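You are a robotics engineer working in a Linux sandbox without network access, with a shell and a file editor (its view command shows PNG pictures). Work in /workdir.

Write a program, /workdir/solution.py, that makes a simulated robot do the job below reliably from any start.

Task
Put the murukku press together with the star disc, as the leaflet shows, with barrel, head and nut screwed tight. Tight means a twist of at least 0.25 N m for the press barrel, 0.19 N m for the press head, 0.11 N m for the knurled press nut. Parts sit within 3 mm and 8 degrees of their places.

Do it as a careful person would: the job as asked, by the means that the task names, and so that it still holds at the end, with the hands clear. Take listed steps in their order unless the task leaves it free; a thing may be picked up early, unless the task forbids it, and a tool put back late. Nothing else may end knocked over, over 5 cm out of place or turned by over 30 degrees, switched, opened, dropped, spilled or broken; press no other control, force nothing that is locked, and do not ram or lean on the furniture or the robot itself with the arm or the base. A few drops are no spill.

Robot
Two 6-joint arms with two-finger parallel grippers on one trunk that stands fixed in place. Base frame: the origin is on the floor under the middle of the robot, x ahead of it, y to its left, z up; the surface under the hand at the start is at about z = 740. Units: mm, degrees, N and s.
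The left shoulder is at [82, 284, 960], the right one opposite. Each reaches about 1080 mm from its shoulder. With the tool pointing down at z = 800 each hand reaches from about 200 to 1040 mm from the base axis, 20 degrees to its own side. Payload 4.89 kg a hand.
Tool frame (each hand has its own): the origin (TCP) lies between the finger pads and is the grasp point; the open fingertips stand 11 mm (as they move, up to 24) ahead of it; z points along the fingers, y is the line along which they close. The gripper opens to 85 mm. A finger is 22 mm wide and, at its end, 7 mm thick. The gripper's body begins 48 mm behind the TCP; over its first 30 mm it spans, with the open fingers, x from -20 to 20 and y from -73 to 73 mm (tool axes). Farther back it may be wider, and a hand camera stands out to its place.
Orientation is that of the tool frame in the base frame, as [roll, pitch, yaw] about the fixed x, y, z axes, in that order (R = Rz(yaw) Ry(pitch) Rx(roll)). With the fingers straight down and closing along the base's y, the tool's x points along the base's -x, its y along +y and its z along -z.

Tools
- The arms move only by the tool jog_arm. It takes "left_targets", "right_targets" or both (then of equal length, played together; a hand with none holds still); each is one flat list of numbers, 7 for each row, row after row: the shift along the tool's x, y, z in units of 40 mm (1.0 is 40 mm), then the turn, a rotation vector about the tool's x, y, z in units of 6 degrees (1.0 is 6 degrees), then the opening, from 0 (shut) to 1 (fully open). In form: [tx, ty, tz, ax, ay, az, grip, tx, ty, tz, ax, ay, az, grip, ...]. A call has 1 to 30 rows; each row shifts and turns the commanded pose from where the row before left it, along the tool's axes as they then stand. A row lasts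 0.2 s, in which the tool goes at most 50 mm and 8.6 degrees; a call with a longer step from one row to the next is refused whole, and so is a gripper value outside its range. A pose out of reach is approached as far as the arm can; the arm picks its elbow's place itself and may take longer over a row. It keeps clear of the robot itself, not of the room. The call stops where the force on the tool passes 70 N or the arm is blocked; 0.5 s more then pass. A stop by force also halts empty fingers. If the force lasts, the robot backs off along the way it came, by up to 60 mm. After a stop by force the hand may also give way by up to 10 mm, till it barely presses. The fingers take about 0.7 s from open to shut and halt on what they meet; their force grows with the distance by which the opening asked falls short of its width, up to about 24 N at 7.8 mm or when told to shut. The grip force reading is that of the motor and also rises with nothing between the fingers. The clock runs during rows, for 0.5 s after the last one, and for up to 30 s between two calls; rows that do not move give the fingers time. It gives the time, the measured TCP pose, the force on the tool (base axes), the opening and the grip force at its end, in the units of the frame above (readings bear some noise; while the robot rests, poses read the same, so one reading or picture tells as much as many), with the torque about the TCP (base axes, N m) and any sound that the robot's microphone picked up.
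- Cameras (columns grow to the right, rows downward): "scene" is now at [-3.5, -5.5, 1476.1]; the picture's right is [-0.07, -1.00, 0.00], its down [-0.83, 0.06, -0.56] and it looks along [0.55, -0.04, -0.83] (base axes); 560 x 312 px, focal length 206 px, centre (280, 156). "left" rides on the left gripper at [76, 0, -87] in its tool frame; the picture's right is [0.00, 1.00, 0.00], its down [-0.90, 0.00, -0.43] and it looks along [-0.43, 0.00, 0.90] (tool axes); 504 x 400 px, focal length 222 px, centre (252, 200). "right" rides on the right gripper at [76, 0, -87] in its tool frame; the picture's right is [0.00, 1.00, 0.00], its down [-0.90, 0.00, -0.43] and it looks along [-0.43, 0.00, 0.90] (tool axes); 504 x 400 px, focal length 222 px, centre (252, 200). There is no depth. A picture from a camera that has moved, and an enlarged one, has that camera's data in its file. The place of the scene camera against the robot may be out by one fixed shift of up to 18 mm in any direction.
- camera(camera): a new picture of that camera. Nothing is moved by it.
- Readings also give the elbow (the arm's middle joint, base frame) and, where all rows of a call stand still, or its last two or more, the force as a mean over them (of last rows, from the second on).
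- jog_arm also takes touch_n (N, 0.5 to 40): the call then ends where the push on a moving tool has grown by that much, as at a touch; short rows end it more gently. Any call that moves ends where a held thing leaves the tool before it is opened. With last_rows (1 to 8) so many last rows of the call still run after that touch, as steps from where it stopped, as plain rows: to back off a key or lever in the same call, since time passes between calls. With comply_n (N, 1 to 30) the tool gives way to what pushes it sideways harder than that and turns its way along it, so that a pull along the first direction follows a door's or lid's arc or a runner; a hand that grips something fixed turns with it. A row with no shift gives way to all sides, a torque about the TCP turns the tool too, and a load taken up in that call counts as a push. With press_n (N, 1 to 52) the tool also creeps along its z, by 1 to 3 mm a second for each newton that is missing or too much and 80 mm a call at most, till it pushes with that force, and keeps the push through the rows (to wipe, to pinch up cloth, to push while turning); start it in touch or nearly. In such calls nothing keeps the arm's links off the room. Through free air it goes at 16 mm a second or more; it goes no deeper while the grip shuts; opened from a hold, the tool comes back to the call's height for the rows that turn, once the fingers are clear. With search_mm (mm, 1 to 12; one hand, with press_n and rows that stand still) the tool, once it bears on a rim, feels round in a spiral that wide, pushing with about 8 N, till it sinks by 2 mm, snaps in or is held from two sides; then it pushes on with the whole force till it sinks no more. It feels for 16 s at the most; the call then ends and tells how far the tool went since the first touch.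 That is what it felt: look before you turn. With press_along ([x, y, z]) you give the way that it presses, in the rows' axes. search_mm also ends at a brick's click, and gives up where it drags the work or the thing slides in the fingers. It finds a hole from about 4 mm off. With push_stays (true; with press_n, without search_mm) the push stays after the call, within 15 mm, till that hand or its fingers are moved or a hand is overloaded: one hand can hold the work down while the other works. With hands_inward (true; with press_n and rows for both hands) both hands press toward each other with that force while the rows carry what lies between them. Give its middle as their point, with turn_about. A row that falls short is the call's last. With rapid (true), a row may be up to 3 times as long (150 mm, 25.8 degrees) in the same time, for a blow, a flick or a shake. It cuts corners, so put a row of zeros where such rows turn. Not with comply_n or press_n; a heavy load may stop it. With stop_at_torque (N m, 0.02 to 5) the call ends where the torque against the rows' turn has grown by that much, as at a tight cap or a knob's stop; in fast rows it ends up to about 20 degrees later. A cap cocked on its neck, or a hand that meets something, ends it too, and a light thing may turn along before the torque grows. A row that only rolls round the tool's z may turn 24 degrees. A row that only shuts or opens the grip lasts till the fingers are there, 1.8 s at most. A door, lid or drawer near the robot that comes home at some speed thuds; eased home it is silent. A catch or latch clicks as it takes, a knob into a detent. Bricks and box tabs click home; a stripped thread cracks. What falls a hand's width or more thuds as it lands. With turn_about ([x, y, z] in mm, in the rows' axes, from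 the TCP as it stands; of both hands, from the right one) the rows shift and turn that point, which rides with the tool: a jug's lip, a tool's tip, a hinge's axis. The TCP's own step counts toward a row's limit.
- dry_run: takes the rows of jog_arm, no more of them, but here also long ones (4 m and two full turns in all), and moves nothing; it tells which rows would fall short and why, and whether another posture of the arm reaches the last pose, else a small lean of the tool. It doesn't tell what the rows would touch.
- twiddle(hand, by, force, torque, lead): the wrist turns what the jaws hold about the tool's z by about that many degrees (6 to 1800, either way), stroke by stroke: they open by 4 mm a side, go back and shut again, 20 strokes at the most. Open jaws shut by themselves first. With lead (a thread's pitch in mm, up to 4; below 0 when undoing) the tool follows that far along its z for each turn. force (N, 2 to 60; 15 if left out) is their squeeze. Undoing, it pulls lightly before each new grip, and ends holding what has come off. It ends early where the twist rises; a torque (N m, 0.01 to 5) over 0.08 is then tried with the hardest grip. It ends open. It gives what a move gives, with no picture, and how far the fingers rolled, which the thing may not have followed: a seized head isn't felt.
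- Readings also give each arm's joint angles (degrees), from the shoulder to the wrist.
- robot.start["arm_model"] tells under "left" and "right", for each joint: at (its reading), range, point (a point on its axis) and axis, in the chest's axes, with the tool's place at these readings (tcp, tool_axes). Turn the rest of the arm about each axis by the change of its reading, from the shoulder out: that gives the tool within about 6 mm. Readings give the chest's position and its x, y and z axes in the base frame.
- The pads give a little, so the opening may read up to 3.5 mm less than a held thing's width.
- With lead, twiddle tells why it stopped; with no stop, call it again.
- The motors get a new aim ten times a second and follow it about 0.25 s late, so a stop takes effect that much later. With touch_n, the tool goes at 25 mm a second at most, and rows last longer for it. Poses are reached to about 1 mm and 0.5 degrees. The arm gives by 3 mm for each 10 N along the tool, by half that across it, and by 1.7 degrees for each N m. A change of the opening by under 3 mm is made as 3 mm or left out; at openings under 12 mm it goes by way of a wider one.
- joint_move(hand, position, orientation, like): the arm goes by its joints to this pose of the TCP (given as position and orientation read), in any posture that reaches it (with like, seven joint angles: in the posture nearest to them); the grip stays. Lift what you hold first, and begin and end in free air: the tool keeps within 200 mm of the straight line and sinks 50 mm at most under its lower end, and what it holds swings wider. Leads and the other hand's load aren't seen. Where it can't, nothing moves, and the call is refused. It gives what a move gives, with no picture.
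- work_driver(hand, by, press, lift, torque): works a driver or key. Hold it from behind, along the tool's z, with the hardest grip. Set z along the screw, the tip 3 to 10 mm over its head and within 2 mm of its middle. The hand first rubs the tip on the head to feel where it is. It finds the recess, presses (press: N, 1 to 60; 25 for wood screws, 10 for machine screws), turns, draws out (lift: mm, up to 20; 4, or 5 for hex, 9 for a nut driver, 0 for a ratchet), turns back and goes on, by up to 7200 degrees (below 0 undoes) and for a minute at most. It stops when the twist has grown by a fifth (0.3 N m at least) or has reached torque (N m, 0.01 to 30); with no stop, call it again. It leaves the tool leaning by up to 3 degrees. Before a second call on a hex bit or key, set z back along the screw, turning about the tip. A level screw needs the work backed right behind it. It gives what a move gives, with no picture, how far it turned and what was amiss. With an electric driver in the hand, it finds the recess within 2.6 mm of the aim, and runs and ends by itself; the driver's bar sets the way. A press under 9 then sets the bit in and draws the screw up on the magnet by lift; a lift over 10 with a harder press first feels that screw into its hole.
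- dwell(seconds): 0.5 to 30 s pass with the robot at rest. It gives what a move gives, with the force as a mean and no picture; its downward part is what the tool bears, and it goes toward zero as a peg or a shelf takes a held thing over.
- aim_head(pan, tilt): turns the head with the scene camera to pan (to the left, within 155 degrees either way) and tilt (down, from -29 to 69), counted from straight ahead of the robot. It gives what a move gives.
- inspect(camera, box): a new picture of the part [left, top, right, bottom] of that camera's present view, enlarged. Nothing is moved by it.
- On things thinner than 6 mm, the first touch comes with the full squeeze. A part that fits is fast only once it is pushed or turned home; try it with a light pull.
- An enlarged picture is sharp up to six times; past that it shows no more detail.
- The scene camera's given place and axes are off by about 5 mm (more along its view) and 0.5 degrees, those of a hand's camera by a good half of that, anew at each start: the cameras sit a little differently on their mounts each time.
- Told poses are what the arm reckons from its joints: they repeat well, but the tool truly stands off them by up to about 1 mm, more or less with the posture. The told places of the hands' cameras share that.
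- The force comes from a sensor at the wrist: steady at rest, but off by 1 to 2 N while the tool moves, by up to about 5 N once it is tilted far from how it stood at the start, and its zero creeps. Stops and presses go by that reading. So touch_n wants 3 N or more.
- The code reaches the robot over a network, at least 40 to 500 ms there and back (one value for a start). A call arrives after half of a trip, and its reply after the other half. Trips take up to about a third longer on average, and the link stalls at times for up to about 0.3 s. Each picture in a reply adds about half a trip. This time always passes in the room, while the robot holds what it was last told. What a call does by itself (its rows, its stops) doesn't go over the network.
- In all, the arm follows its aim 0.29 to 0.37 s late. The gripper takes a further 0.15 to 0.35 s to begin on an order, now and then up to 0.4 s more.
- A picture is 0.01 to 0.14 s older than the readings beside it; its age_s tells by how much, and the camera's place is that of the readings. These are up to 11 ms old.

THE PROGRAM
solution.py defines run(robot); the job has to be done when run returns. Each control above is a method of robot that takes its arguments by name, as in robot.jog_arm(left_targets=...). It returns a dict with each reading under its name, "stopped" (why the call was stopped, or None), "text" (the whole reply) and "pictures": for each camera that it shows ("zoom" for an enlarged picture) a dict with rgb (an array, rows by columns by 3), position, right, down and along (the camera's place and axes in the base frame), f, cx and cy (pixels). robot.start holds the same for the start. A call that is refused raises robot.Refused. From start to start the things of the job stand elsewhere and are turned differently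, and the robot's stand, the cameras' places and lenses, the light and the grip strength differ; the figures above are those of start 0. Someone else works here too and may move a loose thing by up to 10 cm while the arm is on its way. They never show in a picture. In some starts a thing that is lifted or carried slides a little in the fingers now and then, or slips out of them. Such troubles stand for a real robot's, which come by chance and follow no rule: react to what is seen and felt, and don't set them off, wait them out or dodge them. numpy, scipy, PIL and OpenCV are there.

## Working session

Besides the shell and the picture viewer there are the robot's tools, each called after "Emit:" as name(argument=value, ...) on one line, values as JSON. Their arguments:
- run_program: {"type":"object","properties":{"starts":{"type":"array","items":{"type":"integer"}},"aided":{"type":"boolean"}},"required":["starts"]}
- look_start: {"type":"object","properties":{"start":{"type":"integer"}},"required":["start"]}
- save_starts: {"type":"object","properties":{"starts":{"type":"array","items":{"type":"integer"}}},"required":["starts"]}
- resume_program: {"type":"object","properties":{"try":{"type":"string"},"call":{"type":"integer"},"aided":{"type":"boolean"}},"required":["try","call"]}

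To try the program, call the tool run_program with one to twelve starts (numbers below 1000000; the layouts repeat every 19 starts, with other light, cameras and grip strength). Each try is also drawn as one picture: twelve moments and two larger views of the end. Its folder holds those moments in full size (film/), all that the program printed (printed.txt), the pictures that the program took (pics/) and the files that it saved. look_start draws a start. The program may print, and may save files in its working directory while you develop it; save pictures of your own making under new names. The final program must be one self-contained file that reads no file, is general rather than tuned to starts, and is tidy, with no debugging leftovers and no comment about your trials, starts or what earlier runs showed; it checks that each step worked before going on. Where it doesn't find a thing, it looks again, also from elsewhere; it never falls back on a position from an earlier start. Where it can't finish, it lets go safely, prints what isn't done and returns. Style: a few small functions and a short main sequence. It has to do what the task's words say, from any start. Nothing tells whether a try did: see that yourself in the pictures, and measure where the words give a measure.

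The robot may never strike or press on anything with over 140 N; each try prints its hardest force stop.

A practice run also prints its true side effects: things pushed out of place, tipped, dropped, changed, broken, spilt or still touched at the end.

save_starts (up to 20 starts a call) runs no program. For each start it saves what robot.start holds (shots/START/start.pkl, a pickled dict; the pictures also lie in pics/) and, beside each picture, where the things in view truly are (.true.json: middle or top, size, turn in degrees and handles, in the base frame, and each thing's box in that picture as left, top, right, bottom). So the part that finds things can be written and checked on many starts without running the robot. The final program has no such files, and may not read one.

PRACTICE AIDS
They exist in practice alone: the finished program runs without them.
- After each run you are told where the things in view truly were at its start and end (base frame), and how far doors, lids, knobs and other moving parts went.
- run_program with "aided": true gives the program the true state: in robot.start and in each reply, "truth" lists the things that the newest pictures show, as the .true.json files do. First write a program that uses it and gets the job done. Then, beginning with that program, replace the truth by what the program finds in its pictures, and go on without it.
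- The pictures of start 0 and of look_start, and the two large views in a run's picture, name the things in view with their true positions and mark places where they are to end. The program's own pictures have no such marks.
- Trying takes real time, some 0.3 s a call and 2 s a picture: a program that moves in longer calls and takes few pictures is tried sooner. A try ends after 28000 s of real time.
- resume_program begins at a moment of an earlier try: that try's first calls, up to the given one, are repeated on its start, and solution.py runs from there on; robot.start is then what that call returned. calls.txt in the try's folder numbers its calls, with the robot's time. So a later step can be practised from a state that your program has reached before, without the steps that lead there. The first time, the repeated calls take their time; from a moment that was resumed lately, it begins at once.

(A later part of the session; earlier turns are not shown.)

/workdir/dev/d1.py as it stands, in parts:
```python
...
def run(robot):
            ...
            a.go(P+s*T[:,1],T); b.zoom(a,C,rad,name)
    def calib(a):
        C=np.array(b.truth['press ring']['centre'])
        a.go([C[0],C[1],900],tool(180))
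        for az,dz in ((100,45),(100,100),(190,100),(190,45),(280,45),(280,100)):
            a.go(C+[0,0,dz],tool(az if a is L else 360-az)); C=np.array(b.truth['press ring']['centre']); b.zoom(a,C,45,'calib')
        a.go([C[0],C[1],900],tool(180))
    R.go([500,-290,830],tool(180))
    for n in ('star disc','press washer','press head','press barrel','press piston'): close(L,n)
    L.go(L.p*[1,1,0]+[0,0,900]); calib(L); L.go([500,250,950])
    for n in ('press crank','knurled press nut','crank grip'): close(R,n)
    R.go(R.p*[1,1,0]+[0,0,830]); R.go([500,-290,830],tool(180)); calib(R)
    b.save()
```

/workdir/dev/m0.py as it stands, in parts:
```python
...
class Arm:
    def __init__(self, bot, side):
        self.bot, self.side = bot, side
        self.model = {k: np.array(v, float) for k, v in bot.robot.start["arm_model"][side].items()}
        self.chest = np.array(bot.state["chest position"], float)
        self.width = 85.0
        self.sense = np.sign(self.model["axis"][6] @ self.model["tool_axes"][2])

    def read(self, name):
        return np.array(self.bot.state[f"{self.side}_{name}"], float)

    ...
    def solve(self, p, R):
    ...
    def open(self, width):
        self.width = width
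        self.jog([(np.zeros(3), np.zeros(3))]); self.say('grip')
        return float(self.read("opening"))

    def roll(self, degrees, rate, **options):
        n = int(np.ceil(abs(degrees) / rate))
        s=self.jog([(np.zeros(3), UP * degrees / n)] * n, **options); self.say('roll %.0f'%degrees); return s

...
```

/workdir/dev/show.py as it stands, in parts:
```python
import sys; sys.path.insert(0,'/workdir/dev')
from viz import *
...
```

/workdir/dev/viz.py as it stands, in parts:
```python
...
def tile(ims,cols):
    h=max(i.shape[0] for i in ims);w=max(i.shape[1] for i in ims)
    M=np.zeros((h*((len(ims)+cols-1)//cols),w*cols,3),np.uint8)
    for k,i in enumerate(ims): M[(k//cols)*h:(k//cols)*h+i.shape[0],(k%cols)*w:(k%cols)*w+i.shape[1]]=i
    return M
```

View /tmp/a.png

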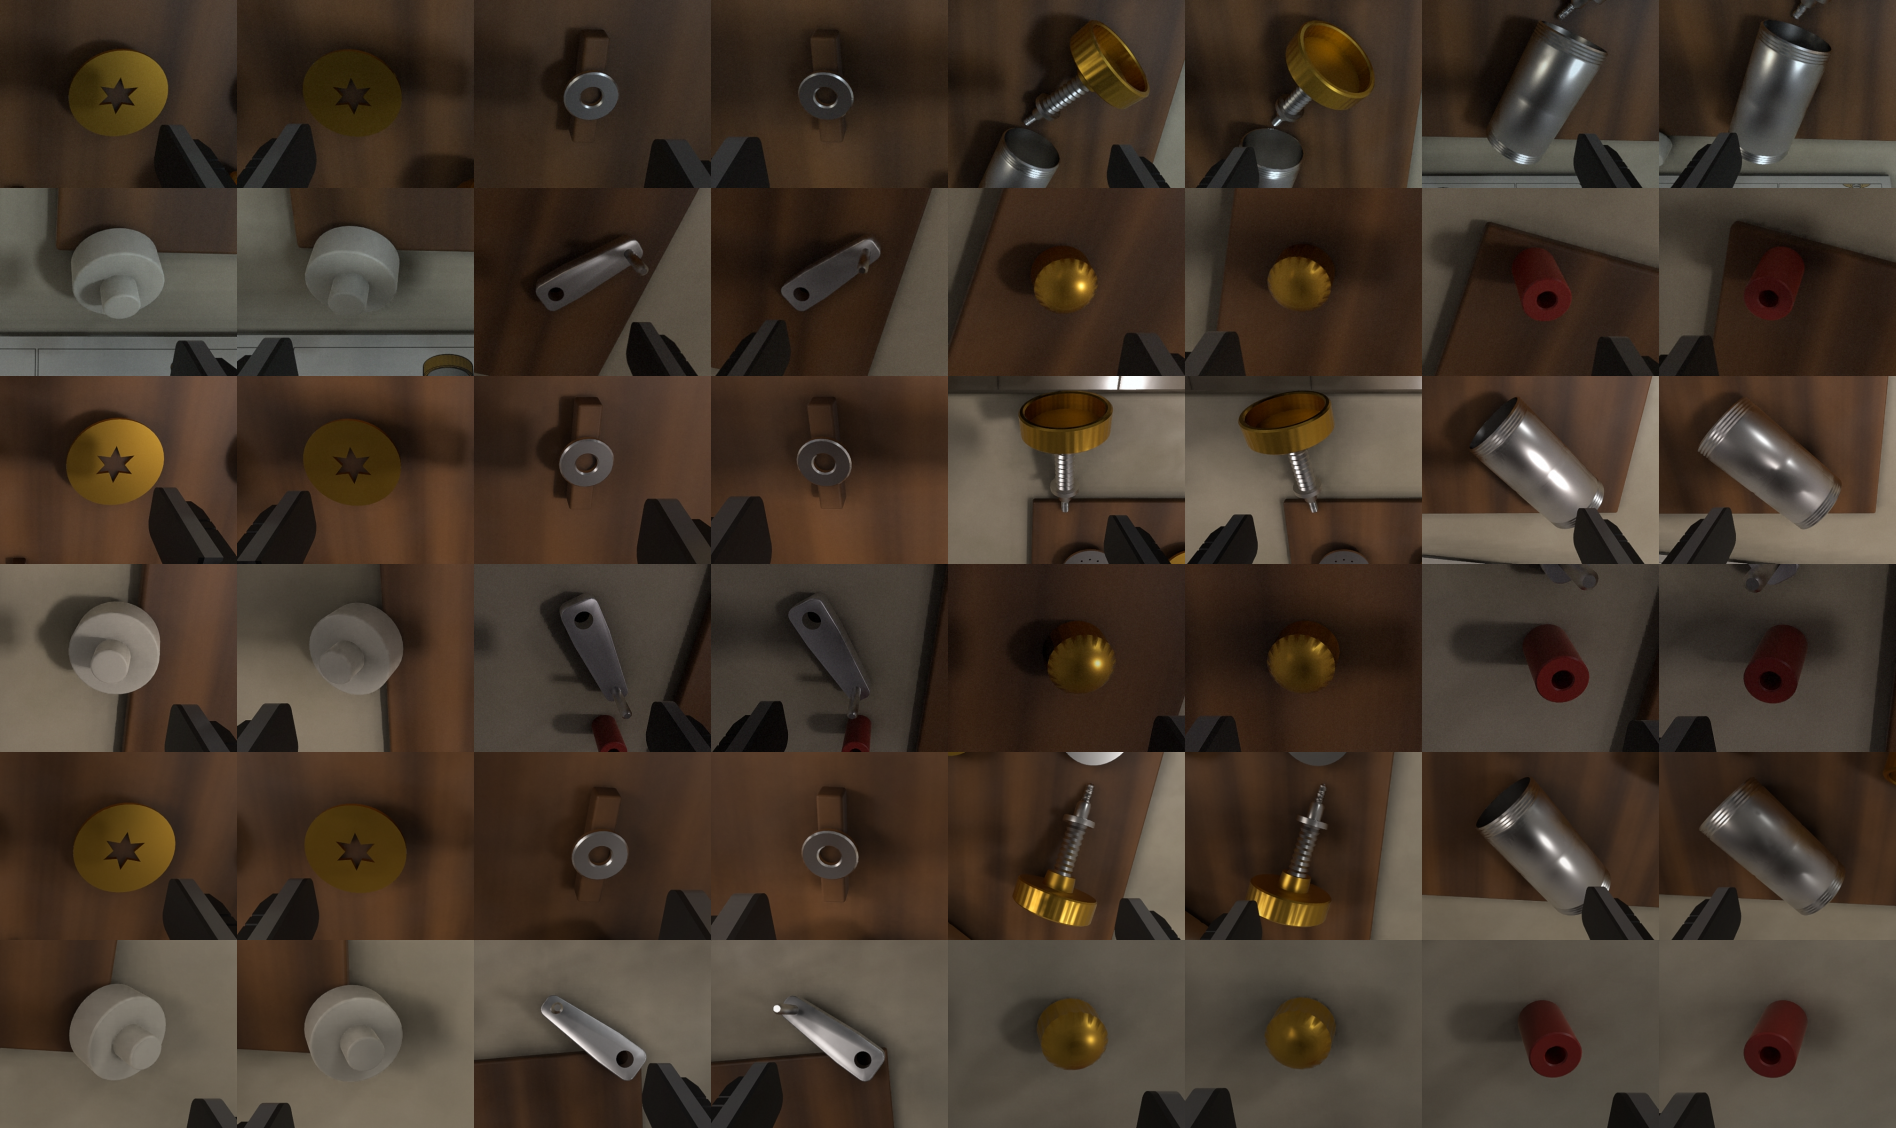

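```bash
cd /workdir; cat > dev/geo.py <<'EOF'
import cv2
import numpy as np
from scipy.spatial.transform import Rotation

X, Y, UP = np.eye(3)
TABLE = 740.0


class Trouble(Exception):
    """A step did not go as it should."""


# ---------------------------------------------------------------- geometry

def unit(v):
    return v / np.linalg.norm(v, axis=-1, keepdims=True)


def turn(axis, degrees=1.0):
    return Rotation.from_rotvec(np.multiply(axis, np.radians(degrees))).as_matrix()


def rotvec(R):
    return np.degrees(Rotation.from_matrix(R).as_rotvec())


def bearing(v):
    return np.degrees(np.arctan2(v[1], v[0]))


def pose(p=(0, 0, 0), R=np.eye(3)):
    T = np.eye(4)
    T[:3, :3], T[:3, 3] = R, p
    return T


def apply(T, points):
    return points @ T[:3, :3].T + T[:3, 3]


def tilt(T):
    return np.degrees(np.arccos(np.clip(T[2, 2], -1, 1)))


def tool(azimuth, lean=0.0):
    """Tool axes with the camera towards azimuth; a positive lean points the fingers that way."""
    return turn(UP, azimuth) @ np.diag([1.0, -1.0, -1.0]) @ turn(Y, lean)


def fingertip(width):
    """How far the fingertips stand ahead of the TCP at this opening."""
    return np.sqrt(57.15 ** 2 - (width / 2 - 6) ** 2) - 32.97


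def box(x, y, z):
    return np.array([[a, b, c] for a in x for b in y for c in z], float)

EOF
cat > dev/shapes.py <<'EOF'

# ---------------------------------------------------------------- the parts

class Outline:
    """A circle (given its radius) or a polygon round the origin, as evenly spaced points."""

    def __init__(self, shape, spacing):
        if np.isscalar(shape):
            angles = np.linspace(0, 2 * np.pi, 90, endpoint=False)
            shape = shape * np.c_[np.cos(angles), np.sin(angles)]
        corners = np.array([*shape, shape[0]]) @ [1, 1j]
        run = np.r_[0, np.cumsum(np.abs(np.diff(corners)))]
        at = np.linspace(0, run[-1], max(16, int(run[-1] / spacing)), endpoint=False) + 0.4
        self.points = np.interp(at, run, corners)
        self.along = np.interp(at + 0.3, run, corners) - np.interp(at - 0.3, run, corners)
        self.along /= np.abs(self.along)
        self.size = np.abs(self.points).max()
        order = np.argsort(np.angle(self.points))
        self.polar = np.angle(self.points[order]), np.abs(self.points[order])

    def beyond(self, xy):
        return np.abs(xy) - np.interp(np.angle(xy), *self.polar)


class Piece:
    """An outline drawn up from height low to high, perhaps with a hole through it."""

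    def __init__(self, colour, low, high, outer, hole=None, x=0.0, spacing=2.0):
        self.colour, self.low, self.high, self.x, self.spacing = colour, low, high, x, spacing
        self.outer = Outline(outer, spacing)
        self.hole = None if hole is None else Outline(hole, spacing / 1.5)
        rims = [(o, z) for o in (self.outer, self.hole) if o for z in (low, high)]
        self.points = np.vstack([np.c_[o.points.real + x, o.points.imag, 0 * o.points.real + z] for o, z in rims])
        self.along = np.vstack([np.c_[o.along.real, o.along.imag, 0 * o.along.real] for o, _ in rims])

    def edges(self, eye):
        """Points and directions of the rims and of the side contours seen from eye."""
        o = self.outer
        facing = ((eye[0] - self.x + 1j * eye[1] - o.points) / o.along).imag
        i = np.flatnonzero(facing * np.roll(facing, -1) < 0)
        j = (i + 1) % len(facing)
        xy = (o.points[i] * facing[j] - o.points[j] * facing[i]) / (facing[j] - facing[i])
        heights = np.arange(self.low + 1, self.high - 0.9, self.spacing)
        sides = np.array([[p.real + self.x, p.imag, z] for p in xy for z in heights]).reshape(-1, 3)
        return np.vstack([self.points, sides]), np.vstack([self.along, np.tile(UP, (len(sides), 1))])

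    def hides(self, points, eye):
        ray = unit(eye - points)
        bounds = (np.array([[self.low + 0.1], [self.high - 0.1]]) - points[:, 2]) / (ray[:, 2] + 1e-9)
        near, far = np.maximum(bounds.min(0), 0.3), np.minimum(bounds.max(0), 150)
        start, step = points[:, :2] @ [1, 1j] - self.x, ray[:, :2] @ [1, 1j]
        closest = np.clip(-(start / step).real, near, far)
        xy = start + step * np.array([near, closest, far])
        hidden = (far > near) & (self.outer.beyond(xy).min(0) < -0.3)
        return hidden & (self.hole.beyond(xy).max(0) > 0.3) if self.hole else hidden


class Part:
    """Pieces on a common axis z, with the origin at the middle of the part's foot."""

    def __init__(self, name, pieces, period=None):
        self.name, self.pieces, self.period = name, pieces, period
        self.points = np.vstack([piece.points for piece in pieces])
        self.middle = (self.points.min(0) + self.points.max(0)) / 2
        self.size = np.linalg.norm(self.points - self.middle, axis=1).max()

    def edges(self, T, eye, others=()):
        """Visible edge points, their directions (both in the part's frame) and colours."""
        found = [piece.edges(apply(np.linalg.inv(T), eye)) for piece in self.pieces]
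        points, along = (np.vstack(column) for column in zip(*found))
        colours = np.repeat([piece.colour for piece in self.pieces], [len(p) for p, _ in found])
        seen = np.ones(len(points), bool)
        for part, place in [(self, T), *others]:
            back = np.linalg.inv(place)
            for piece in part.pieces:
                seen &= ~piece.hides(apply(back @ T, points), apply(back, eye))
        return points[seen], along[seen], colours[seen]


BRASS, RED, PALE = range(3)
STAR = [((9.5, 4.6)[k % 2] * turn(UP, 30 * k)[:2, 0]) for k in range(12)]
ARM = [(59, 4), (56, 7), (8, 11), (-7, 11), (-10, 10), (-11, 7)]
ARM = ARM + [(x, -y) for x, y in reversed(ARM)]

RING = Part("ring", [Piece(BRASS, 0, 4, 28.5, 20.5), Piece(BRASS, 4, 18, 28.5, 24.5)])
DISC = Part("star disc", [Piece(BRASS, 0, 2, 23.5, STAR)], period=60)
BARREL = Part("barrel", [Piece(PALE, 0, 90, 24, 22)])
PISTON = Part("piston", [Piece(PALE, 0, 18, 20.5), Piece(PALE, 18, 30, 8)])
HEAD = Part("head", [Piece(BRASS, 0, 12, 28.5, 24.5), Piece(BRASS, 12, 16, 28.5), Piece(BRASS, 16, 26, 10.5),
                     Piece(PALE, 26, 62, 6.5), Piece(PALE, 62, 66, 11), Piece(PALE, 66, 78, 5), Piece(PALE, 78, 90, 3)])
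CRANK = Part("crank", [Piece(PALE, 0, 12, ARM, 5.4), Piece(PALE, 12, 38, 3.1, x=51.5)], period=360)
WASHER = Part("washer", [Piece(PALE, 0, 2, 9, 3.6)])
NUT = Part("nut", [Piece(BRASS, 0, 11, 11), Piece(BRASS, 11, 14, 9.5)])
GRIP = Part("grip", [Piece(RED, 0, 28, 8.8, 3.7)])

EOF
cat > dev/vision.py <<'EOF'

# ---------------------------------------------------------------- seeing

class Picture:
    """A camera picture, reduced to the direction and strength of its edges beside each colour."""

    def __init__(self, shot, hand, error, covers=()):
        self.shot, self.hand, self.covers = shot, hand, covers
        self.mount(error)
        self.maps = {}

    def mount(self, error):
        """Place the camera, given the error of its mount (shift and turn in the tool's axes)."""
        R, shot = self.hand[:3, :3], self.shot
        self.eye = shot["position"] + R @ error[:3]
        self.axes = np.array([shot["right"], shot["down"], shot["along"]]) @ turn(R @ error[3:]).T

    def project(self, points):
        """Pixel positions as complex numbers."""
        q = (points - self.eye) @ self.axes.T
        centre = self.shot["cx"] - 0.5 + 1j * (self.shot["cy"] - 0.5)
        return centre + self.shot["f"] * (q[..., 0] + 1j * q[..., 1]) / np.maximum(q[..., 2], 5)

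    def scale(self, point):
        return self.shot["f"] / max((point - self.eye) @ self.axes[2], 5)

    def edge_maps(self, blur):
        """For each colour the edges' doubled direction as a complex number, then where the view is free."""
        blur = round(blur * 2) / 2
        if blur not in self.maps:
            rgb = cv2.GaussianBlur(self.shot["rgb"].astype(np.float32), (0, 0), blur)
            light = np.log(rgb + 15)
            slope = (cv2.Sobel(light, -1, 1, 0) + 1j * cv2.Sobel(light, -1, 0, 1)) * blur / 8
            strength = np.sqrt((np.abs(slope) ** 2).sum(2)) + 1e-6
            around = np.ones((2 * int(2 * blur) + 1,) * 2, np.uint8)
            edges = (slope ** 2).sum(2) / strength / (cv2.dilate(strength, around) + 0.03)
            r, g, b = np.moveaxis(rgb, 2, 0) + 2
            masks = [((g - b) / r - 0.33) / 0.12, ((r - g) / r - 0.48) / 0.12, (b / r - 0.5) / 0.15]
            brass, red, pale = (cv2.dilate(np.clip(m, 0, 1), around) for m in masks)
            free = np.pad(np.ones(np.subtract(r.shape, 4), np.uint8), 2)
            for cover in self.covers:
                uv = self.project(cover)
                cv2.fillConvexPoly(free, cv2.convexHull(np.c_[uv.real, uv.imag].astype(np.int32)), 0)
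            free = cv2.erode(free, around)
            gates = [brass, red, pale * (1 - 0.7 * np.maximum(brass, red))]
            self.maps[blur] = np.array([edges * free * (0.15 + 0.85 * gate) for gate in gates] + [free], np.complex64)
        return self.maps[blur]

    def sample(self, blur, layers, uv):
        maps = self.edge_maps(blur)
        u = np.clip(np.rint(uv.real).astype(int), 0, maps.shape[2] - 1)
        v = np.clip(np.rint(uv.imag).astype(int), 0, maps.shape[1] - 1)
        return maps[layers, v, u]

    def outline(self, part, T, others=()):
        """A part's visible edge points, their pixels, their normals in the picture and their colours."""
        points, along, colours = part.edges(T, self.eye, others)
        uv = self.project(apply(T, points))
        normals = 1j * (self.project(apply(T, points + 0.1 * along)) - uv) + 1e-9
        return points, uv, normals / np.abs(normals), colours


def nudge(T, change, about):
    """T shifted by change[:3] and turned by change[3:] about one of its own points."""
    centre = apply(T, about)
    return pose(centre + change[:3], turn(change[3:])) @ pose(-centre) @ T


def edge_offsets(picture, part, T, reach, others=()):
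    """Where the picture's edges lie off the part's outline, within about reach mm."""
    scale = picture.scale(apply(T, part.middle))
    blur, spread = np.clip(reach * scale / 2.5, 1, 3), max(reach * scale, 1.2)
    points, uv, normals, colours = picture.outline(part, T, others)
    steps = np.linspace(-2.5, 2.5, 21) * spread
    found = picture.sample(blur, colours[:, None], uv[:, None] + normals[:, None] * steps)
    match = np.maximum((found / normals[:, None] ** 2).real, 0)
    weights = match ** 3 * np.exp(-0.5 * (steps / spread) ** 2)
    total = weights.sum(1) + 1e-6
    free = picture.sample(blur, -1, uv).real > 0
    support = (match * np.exp(-0.5 * (steps / spread) ** 2)).max(1)
    return points[free], normals[free], (weights @ steps / total)[free], support[free], scale


def slopes(function, size):
    return np.array([(function(0.01 * step) - function(-0.01 * step)) / 0.02 for step in np.eye(size)]).T


def fit(part, T, pictures, doubt, others=(), reach=2.5):
    """Pull a part's pose onto the pictures' edges; returns it with the share of the outline that is borne out.

    doubt holds how far T may be off: three shifts in mm and three turns in degrees."""
    first, change, prior = T, np.zeros(6), np.diag(1 / np.square(doubt))
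    for reach in np.r_[np.geomspace(reach, 0.4, 9), 0.35, 0.35, 0.35]:
        T, A, b, supports = nudge(first, change, part.middle), prior.copy(), -prior @ change, []
        for picture in pictures:
            points, normals, offsets, support, scale = edge_offsets(picture, part, T, reach, others)
            J = slopes(lambda d: (picture.project(apply(nudge(first, change + d, part.middle), points)) / normals).real, 6)
            weighted = J.T * support ** 2 / (4 * (reach * scale) ** 2 + 4)
            A, b = A + weighted @ J, b + 1.5 * weighted @ offsets
            supports.append(support)
        change = change + np.linalg.solve(A, b)
    supports = np.concatenate(supports)
    return nudge(first, change, part.middle), supports.sum() / (len(supports) + 10)


def calibrate(part, T, pictures):
    """The error of a hand camera's mount, from pictures of one resting part taken with the hand turned."""
    state = np.zeros(12)
    prior = np.diag(1 / np.square([3, 3, 3, 0.4, 0.4, 0.4, 5, 5, 1.5, 0.3, 0.3, 0.3]))

    def across(picture, points, normals, state):
        picture.mount(state[:6])
        return (picture.project(apply(nudge(T, state[6:], part.middle), points)) / normals).real

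    for reach in np.r_[np.geomspace(3, 0.4, 14), [0.35] * 6]:
        A, b = prior.copy(), -prior @ state
        for picture in pictures:
            picture.mount(state[:6])
            points, normals, offsets, support, scale = edge_offsets(picture, part, nudge(T, state[6:], part.middle), reach)
            J = slopes(lambda d: across(picture, points, normals, state + d), 12)
            weighted = J.T * support ** 2 / (4 * (reach * scale) ** 2 + 4)
            A, b = A + weighted @ J, b + 1.5 * weighted @ offsets
        state = state + np.linalg.solve(A, b)
    return state[:6], nudge(T, state[6:], part.middle)


def finger_covers(hand, width):
    """Corner points of the two fingers and the palm, for leaving them out of a picture."""
    tip, boxes = fingertip(width), [box((-20, 20), (-60, 60), (-48, -70))]
    for side in (-1, 1):
        y = side * (width / 2 + np.array([0, 7, 14, 33]))
        boxes.append(np.vstack([box((-11, 11), y[:2], (tip,)), box((-11, 11), y[[0, 2]], (tip - 6, tip - 40))]))
        boxes.append(np.vstack([box((-14, 14), y[[0, 3]], (tip - 38,)), box((-20, 20), (side * 8, side * 72), (-65,))]))
    return [apply(hand, corners) for corners in boxes]

EOF
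cat > dev/off.py <<'EOF'
import pickle,sys,time,glob
for f in ('geo','shapes','vision'): exec(open(f'/workdir/dev/{f}.py').read())
sys.path.insert(0,'/workdir/dev'); from viz import tile,rect
np.set_printoptions(precision=2,suppress=True,linewidth=200)
NAMES={'press ring':RING,'star disc':DISC,'press barrel':BARREL,'press piston':PISTON,'press head':HEAD,'press crank':CRANK,'press washer':WASHER,'knurled press nut':NUT,'crank grip':GRIP}
def load(run): return pickle.load(open(f'/workdir/runs/{run}/shots.pkl','rb'))
def P(s,err=np.zeros(6)):
    H=pose(*s['pose']); return Picture(s,H,err,finger_covers(H,s.get('opening',85)))
def draw(pic,items,gain=None,z=1):
    im=pic.shot['rgb'][...,::-1].astype(np.float32)/255
    im=(np.clip(im/np.percentile(im,99),0,1)**.7*255).astype(np.uint8); im=cv2.resize(im,None,fx=z,fy=z,interpolation=cv2.INTER_CUBIC)
    fr=cv2.resize(pic.edge_maps(1)[-1].real,None,fx=z,fy=z)<.5; im[fr,0]=np.minimum(255,im[fr,0].astype(int)+60)
    for part,T,*o in items:
        _,uv,n,c=pic.outline(part,T,*o)
        for p in uv: cv2.circle(im,(int(((p.real+.5)*z-.5)*8),int(((p.imag+.5)*z-.5)*8)),8,(0,255,0),-1,cv2.LINE_AA,3)
    return im
def calib(S,hand):
    C=[s for s in S if s['tag']=='calib' and s['hand']==hand]
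    c=np.array(C[-1]['truth']['press ring']['centre']); C=[s for s in C if np.allclose(s['truth']['press ring']['centre'],c,atol=1.1)]
    pics=[P(s) for s in C]
    e,T=calibrate(RING,pose(c-[0,0,9]),pics); return e,T,c,pics
EOF
cat > /tmp/t.py <<'EOF'
exec(open('/workdir/dev/off.py').read())
ims=[]
for run in ('027_start2','027_start3','027_start9'):
    S=load(run)
    for h in ('left','right'):
        t=time.time(); e,T,c,pics=calib(S,h)
        for p in pics: p.mount(e)
        print(run,h,e,T[:3,3]+[0,0,9]-c,'%.2f %.1fs'%(tilt(T),time.time()-t))
        print('   ',*[fit(RING,T,[p],[3,3,.01,.01,.01,.01],reach=1)[0][:2,3]-T[:2,3] for p in pics],'%.2f'%fit(RING,T,pics,[1]*6)[1])
    ims+=[draw(p,[(RING,T)]) for p in pics[:2]]
cv2.imwrite('/tmp/a.png',tile(ims,3))
EOF
python3 /tmp/t.py
```

```text
027_start2 left [ 3.34 -2.58 -7.73 -0.81  0.23  0.09] [ 0.02 -0.45 -2.06] 0.45 1.1s
    [ 0.11 -0.08] [0.13 0.12] [-0.16 -0.27] [-1.52  0.31] [-0.32 -0.11] [0.32 0.42] 0.39
027_start2 right [ 1.59 -0.27 -7.07  0.07  0.64  0.01] [-0.17 -1.21 -1.75] 0.19 1.1s
    [-0.1  -0.36] [-0.29  0.08] [0.56 0.54] [0.26 0.64] [ 0.06 -0.51] [-0.37 -0.85] 0.38
027_start3 left [ 3.35 -0.58 -8.45 -0.22 -0.07  0.04] [ 0.57  0.48 -2.05] 0.05 0.9s
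    [0.06 0.15] [ 0.09 -0.05] [-0.03 -0.01] [0.36 0.03] [-0.01 -0.14] [0.15 0.11] 0.40
027_start3 right [ 0.2   0.34 -1.35  0.77  0.42 -0.01] [ 0.49  0.34 -0.37] 0.18 0.8s
    [-0.16 -0.31] [ 0.18 -0.01] [0.11 0.15] [-0.36  0.2 ] [-0.04  0.05] [ 0.09 -0.19] 0.38
027_start9 left [ 8.8  -1.67 -3.29 -0.14 -1.28  0.13] [ 0.76 -1.09 -0.97] 0.21 0.8s
    [ 0.07 -0.34] [-0.62  0.41] [-0.35 -0.14] [0.27 0.24] [-0.01  0.22] [ 0.17 -0.2 ] 0.43
027_start9 right [ 2.84 -0.68 -5.78  0.07  0.33  0.02] [-0.06 -0.56 -1.46] 0.06 0.8s
    [ 0.42 -0.09] [ 0.65 -0.3 ] [-0.11 -0.13] [0.02 0.41] [-0.15 -0.05] [-0.18  0.11] 0.40
```

View /tmp/a.png

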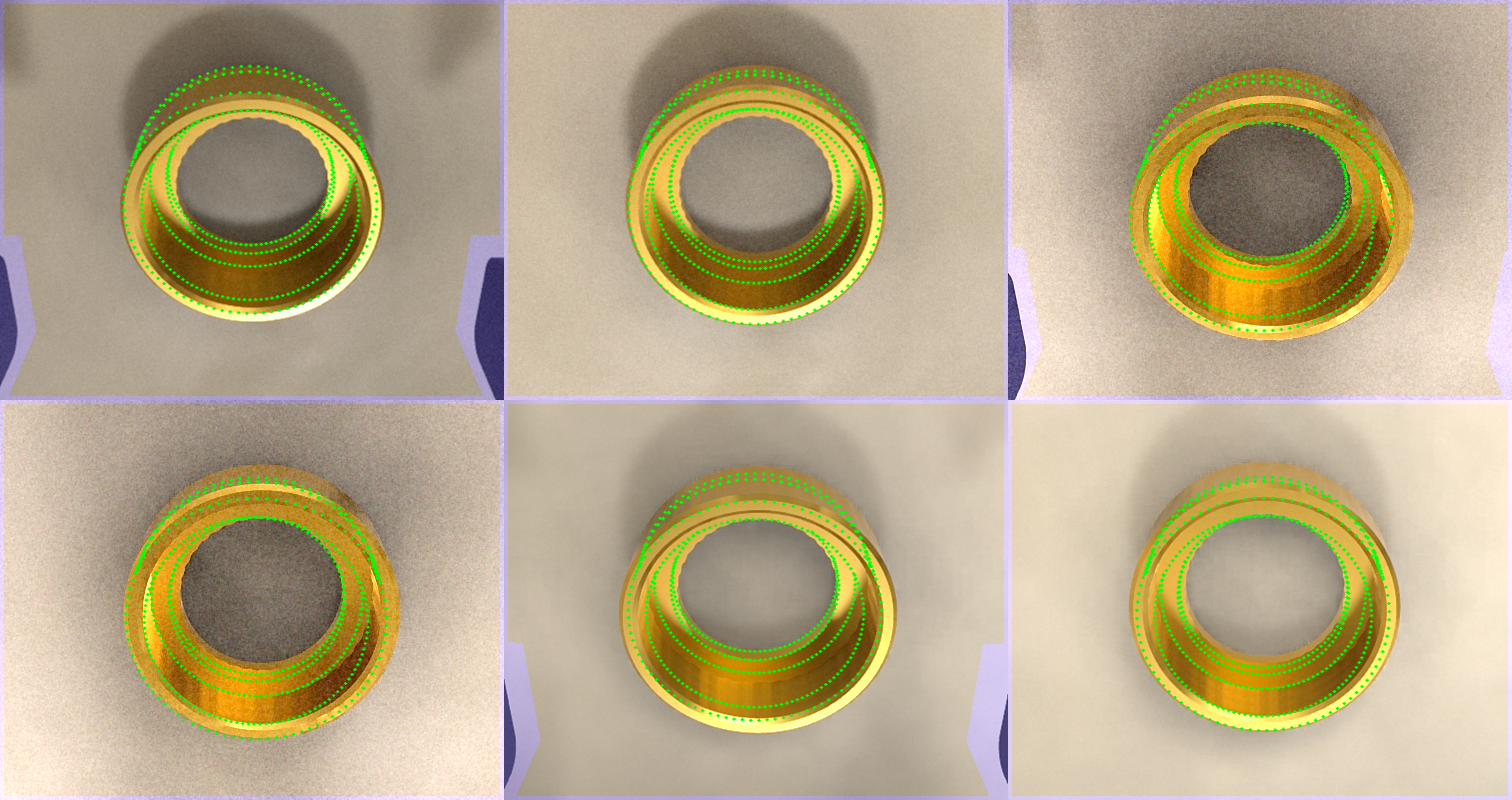

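```bash
cd /workdir; cat > /tmp/t.py <<'EOF'
exec(open('/workdir/dev/off.py').read())
ims=[]
for run,i in (('027_start2',0),('027_start3',6),('027_start9',1)):
    S=[s for s in load(run) if s['tag']=='calib']; s=S[i]
    l=np.log(cv2.GaussianBlur(s['rgb'].astype(np.float32),(0,0),1)+15)
    c=l[...,0]-l[...,2]; ims.append(cv2.cvtColor(np.clip(c*200,0,255).astype(np.uint8),cv2.COLOR_GRAY2BGR))
for run,i in (('027_start2',0),('027_start3',6),('027_start9',1)):
    S=[s for s in load(run) if s['tag']=='calib']; s=S[i]
    im=s['rgb'][...,::-1].astype(np.float32); ims.append((np.clip(im/np.percentile(im,99.5),0,1)**.7*255).astype(np.uint8))
cv2.imwrite('/tmp/a.png',tile(ims,3))
EOF
python3 /tmp/t.py
```

```text
(no output)
```

View /tmp/a.png

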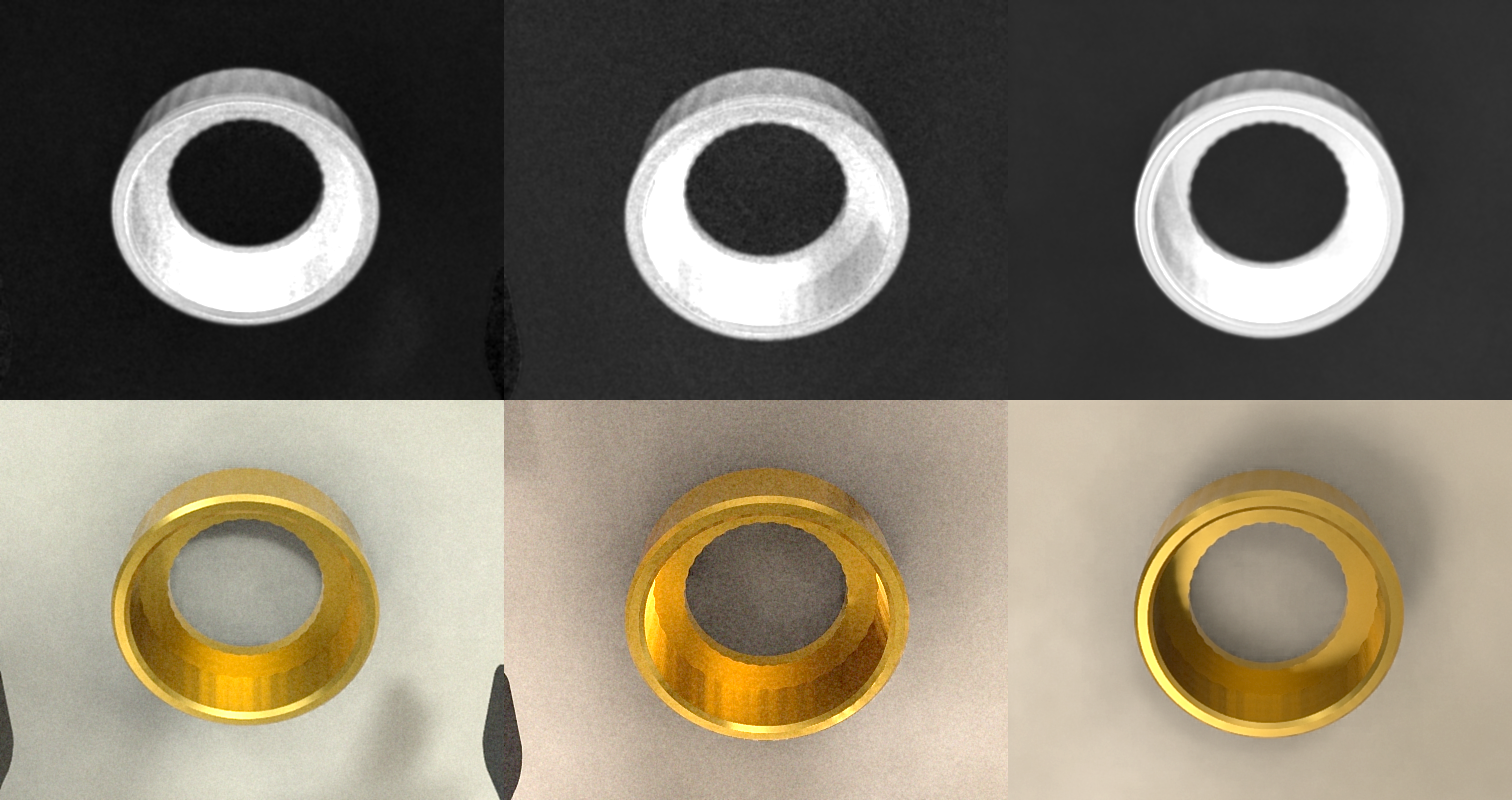

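```bash
cd /workdir; python3 - <<'EOF'
import re
s=open('dev/vision.py').read()
a=s.index('            light = np.log(rgb + 15)'); b=s.index('            r, g, b = np.moveaxis')
s=s[:a]+'''            light = np.log(rgb + 15)
            slope = (cv2.Sobel(light, -1, 1, 0) + 1j * cv2.Sobel(light, -1, 0, 1)) * blur / 8
            around = np.ones((2 * int(2 * blur) + 1,) * 2, np.uint8)
'''+s[b:]
a=s.index('            self.maps[blur] = '); b=s.index('        return self.maps[blur]')
s=s[:a]+'''            layers = []
            for gate, shading in zip(gates, (0.2, 0.5, 1.0)):
                mixed = slope - (1 - shading) * slope.mean(2, keepdims=True)
                strength = np.sqrt((np.abs(mixed) ** 2).sum(2)) + 1e-6
                edges = (mixed ** 2).sum(2) / strength / (cv2.dilate(strength, around) + 0.03)
                layers.append(edges * free * (0.15 + 0.85 * gate))
            self.maps[blur] = np.array(layers + [free], np.complex64)
'''+s[b:]
open('dev/vision.py','w').write(s)
s=open('dev/shapes.py').read()
s=s.replace('[Piece(BRASS, 0, 4, 28.5, 20.5), Piece(BRASS, 4, 18, 28.5, 24.5)]','[Piece(BRASS, 0.6, 3.6, 28.3, 18), Piece(BRASS, 3.6, 17.3, 28.3, 24.5)]')
open('dev/shapes.py','w').write(s)
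EOF
cat >> dev/off.py <<'EOF'
def rh_map(part,items,layer,rr,hh,x0=0):
    """mean edge response of circles (r,h); items = [(pic,T)]"""
    a=np.linspace(0,2*np.pi,120,endpoint=False); M=np.zeros((len(hh),len(rr)))
    for pic,T in items:
        for i,h in enumerate(hh):
            Q=np.stack([x0+rr[:,None]*np.cos(a),rr[:,None]*np.sin(a),np.full((len(rr),len(a)),h)],-1)
            uv=pic.project(apply(T,Q)); n=1j*(np.roll(uv,-1,1)-np.roll(uv,1,1)); n/=abs(n)+1e-9
            M[i]+=(np.maximum((pic.sample(1,layer,uv)/n**2).real,0)**2).mean(1)
    return M/len(items)
def show_rh(M,rr,hh,part,z=6):
    im=cv2.applyColorMap((M/M.max()*255).astype(np.uint8),cv2.COLORMAP_INFERNO); st=rr[1]-rr[0]
    im=cv2.resize(im,None,fx=z,fy=z,interpolation=cv2.INTER_CUBIC)[::-1].copy(); H=im.shape[0]
    f=lambda r,h:(int(((r-rr[0])/st+.5)*z),int(H-((h-hh[0])/st+.5)*z))
    for p in part.pieces:
        if p.x==0: cv2.rectangle(im,f(p.hole.size if p.hole else 0,p.low),f(p.outer.size,p.high),(0,255,0),1)
    return im
def offsets(part,items):
    """mean outward offset (mm) per rim"""
    out={}
    for pic,T in items:
        pts,n,o,s,sc=edge_offsets(pic,part,T,.6)
        for p,oo,ss,nn in zip(pts,o,s,n):
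            for k,pc in enumerate(part.pieces):
                xy=np.array([p[0]-pc.x+1j*p[1]])
                for nm,ol in (('out',pc.outer),('in',pc.hole)):
                    if ol and abs(ol.beyond(xy)[0])<.15 and pc.low-.01<=p[2]<=pc.high+.01:
                        key=(k,nm,'lo' if abs(p[2]-pc.low)<.01 else 'hi' if abs(p[2]-pc.high)<.01 else 'side')
                        rad=np.array([xy[0].real,xy[0].imag,0])/abs(xy[0]); u0=pic.project(apply(T,p))
                        j=[((pic.project(apply(T,p+.1*d))-u0)/nn).real/.1 for d in (rad,UP)]
                        out.setdefault(key,[]).append((*j,oo,ss))
    for key,v in sorted(out.items()):
        v=np.array(v); w=v[:,3]**2; J=v[:,:2]
        sol=np.linalg.solve((J.T*w)@J+np.eye(2)*w.sum()*.05,(J.T*w)@v[:,2])
        print('  ',part.name,key,len(v),'support %.2f'%v[:,3].mean(),'dr,dz',sol)
EOF
cat > /tmp/t.py <<'EOF'
exec(open('/workdir/dev/off.py').read())
ims=[];items=[]
for run in ('027_start2','027_start3','027_start9'):
    S=load(run)
    for h in ('left','right'):
        t=time.time(); e,T,c,pics=calib(S,h)
        for p in pics: p.mount(e); items.append((p,T))
        print(run,h,e,T[:3,3]+[0,0,9]-c,'%.2f %.1fs'%(tilt(T),time.time()-t))
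        print('   ',*[fit(RING,T,[p],[3,3,.01,.01,.01,.01],reach=1)[0][:2,3]-T[:2,3] for p in pics],'%.2f'%fit(RING,T,pics,[1]*6)[1])
    ims+=[draw(p,[(RING,T)]) for p in pics[:1]]
offsets(RING,items)
cv2.imwrite('/tmp/a.png',tile(ims,3))
EOF
python3 /tmp/t.py
```

```text
027_start2 left [ 0.03 -0.38  0.82 -0.06 -0.19 -0.06] [-1.05 -0.16  0.1 ] 0.09 2.0s
    [ 0.14 -0.12] [-0.1  -0.01] [-0.09  0.05] [0.   0.02] [0.13 0.04] [-0.01 -0.03] 0.52
027_start2 right [-0.31 -0.34 -1.2  -0.11  0.19 -0.07] [-1.16 -0.77 -0.27] 0.08 2.0s
    [0.17 0.23] [ 0.07 -0.05] [-0.12  0.11] [-0.26  0.04] [ 0.15 -0.19] [-0.05 -0.1 ] 0.50
027_start3 left [-2.33  0.93 -1.84 -0.1   0.04  0.02] [ 0.66  0.53 -0.41] 0.19 2.0s
    [-0.05 -0.05] [-0.03  0.05] [-0.04  0.02] [0.18 0.07] [-0.   -0.12] [ 0.01 -0.  ] 0.53
027_start3 right [-5.11 -3.34  7.14 -0.05  0.38  0.07] [0.43 0.18 1.86] 0.09 2.0s
    [-0.08 -0.03] [ 0.06 -0.05] [0.07 0.1 ] [ 0.04 -0.06] [-0.02 -0.04] [-0.03  0.03] 0.50
027_start9 left [-2.21 -2.49  4.56 -0.14  0.15  0.09] [ 0.49 -0.91  0.41] 0.14 2.1s
    [ 0.11 -0.06] [-0.07  0.13] [-0.05 -0.04] [ 0.16 -0.  ] [-0.09 -0.02] [-0.05  0.01] 0.54
027_start9 right [-3.2  -1.66  5.03 -0.    0.09 -0.03] [ 0.13 -0.57  1.15] 0.16 2.1s
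    [-0.06  0.  ] [ 0.13 -0.06] [-0.07  0.12] [0.05 0.01] [-0.09 -0.14] [ 0.   -0.01] 0.54
   ring (0, 'in', 'hi') 3024 support 0.69 dr,dz [-0.1   0.31]
   ring (0, 'in', 'lo') 1965 support 0.66 dr,dz [0.06 0.04]
   ring (0, 'out', 'hi') 2682 support 0.29 dr,dz [-0.12 -2.03]
   ring (0, 'out', 'lo') 1341 support 0.35 dr,dz [-0.19 -0.17]
   ring (0, 'out', 'side') 72 support 0.44 dr,dz [-0.46  0.  ]
   ring (1, 'in', 'hi') 4140 support 0.58 dr,dz [ 0.13 -0.17]
   ring (1, 'in', 'lo') 2419 support 0.34 dr,dz [0.11 0.01]
   ring (1, 'out', 'hi') 3168 support 0.75 dr,dz [ 0.01 -0.11]
   ring (1, 'out', 'lo') 2682 support 0.29 dr,dz [-0.12 -2.03]
   ring (1, 'out', 'side') 432 support 0.74 dr,dz [-0.12  0.  ]
```

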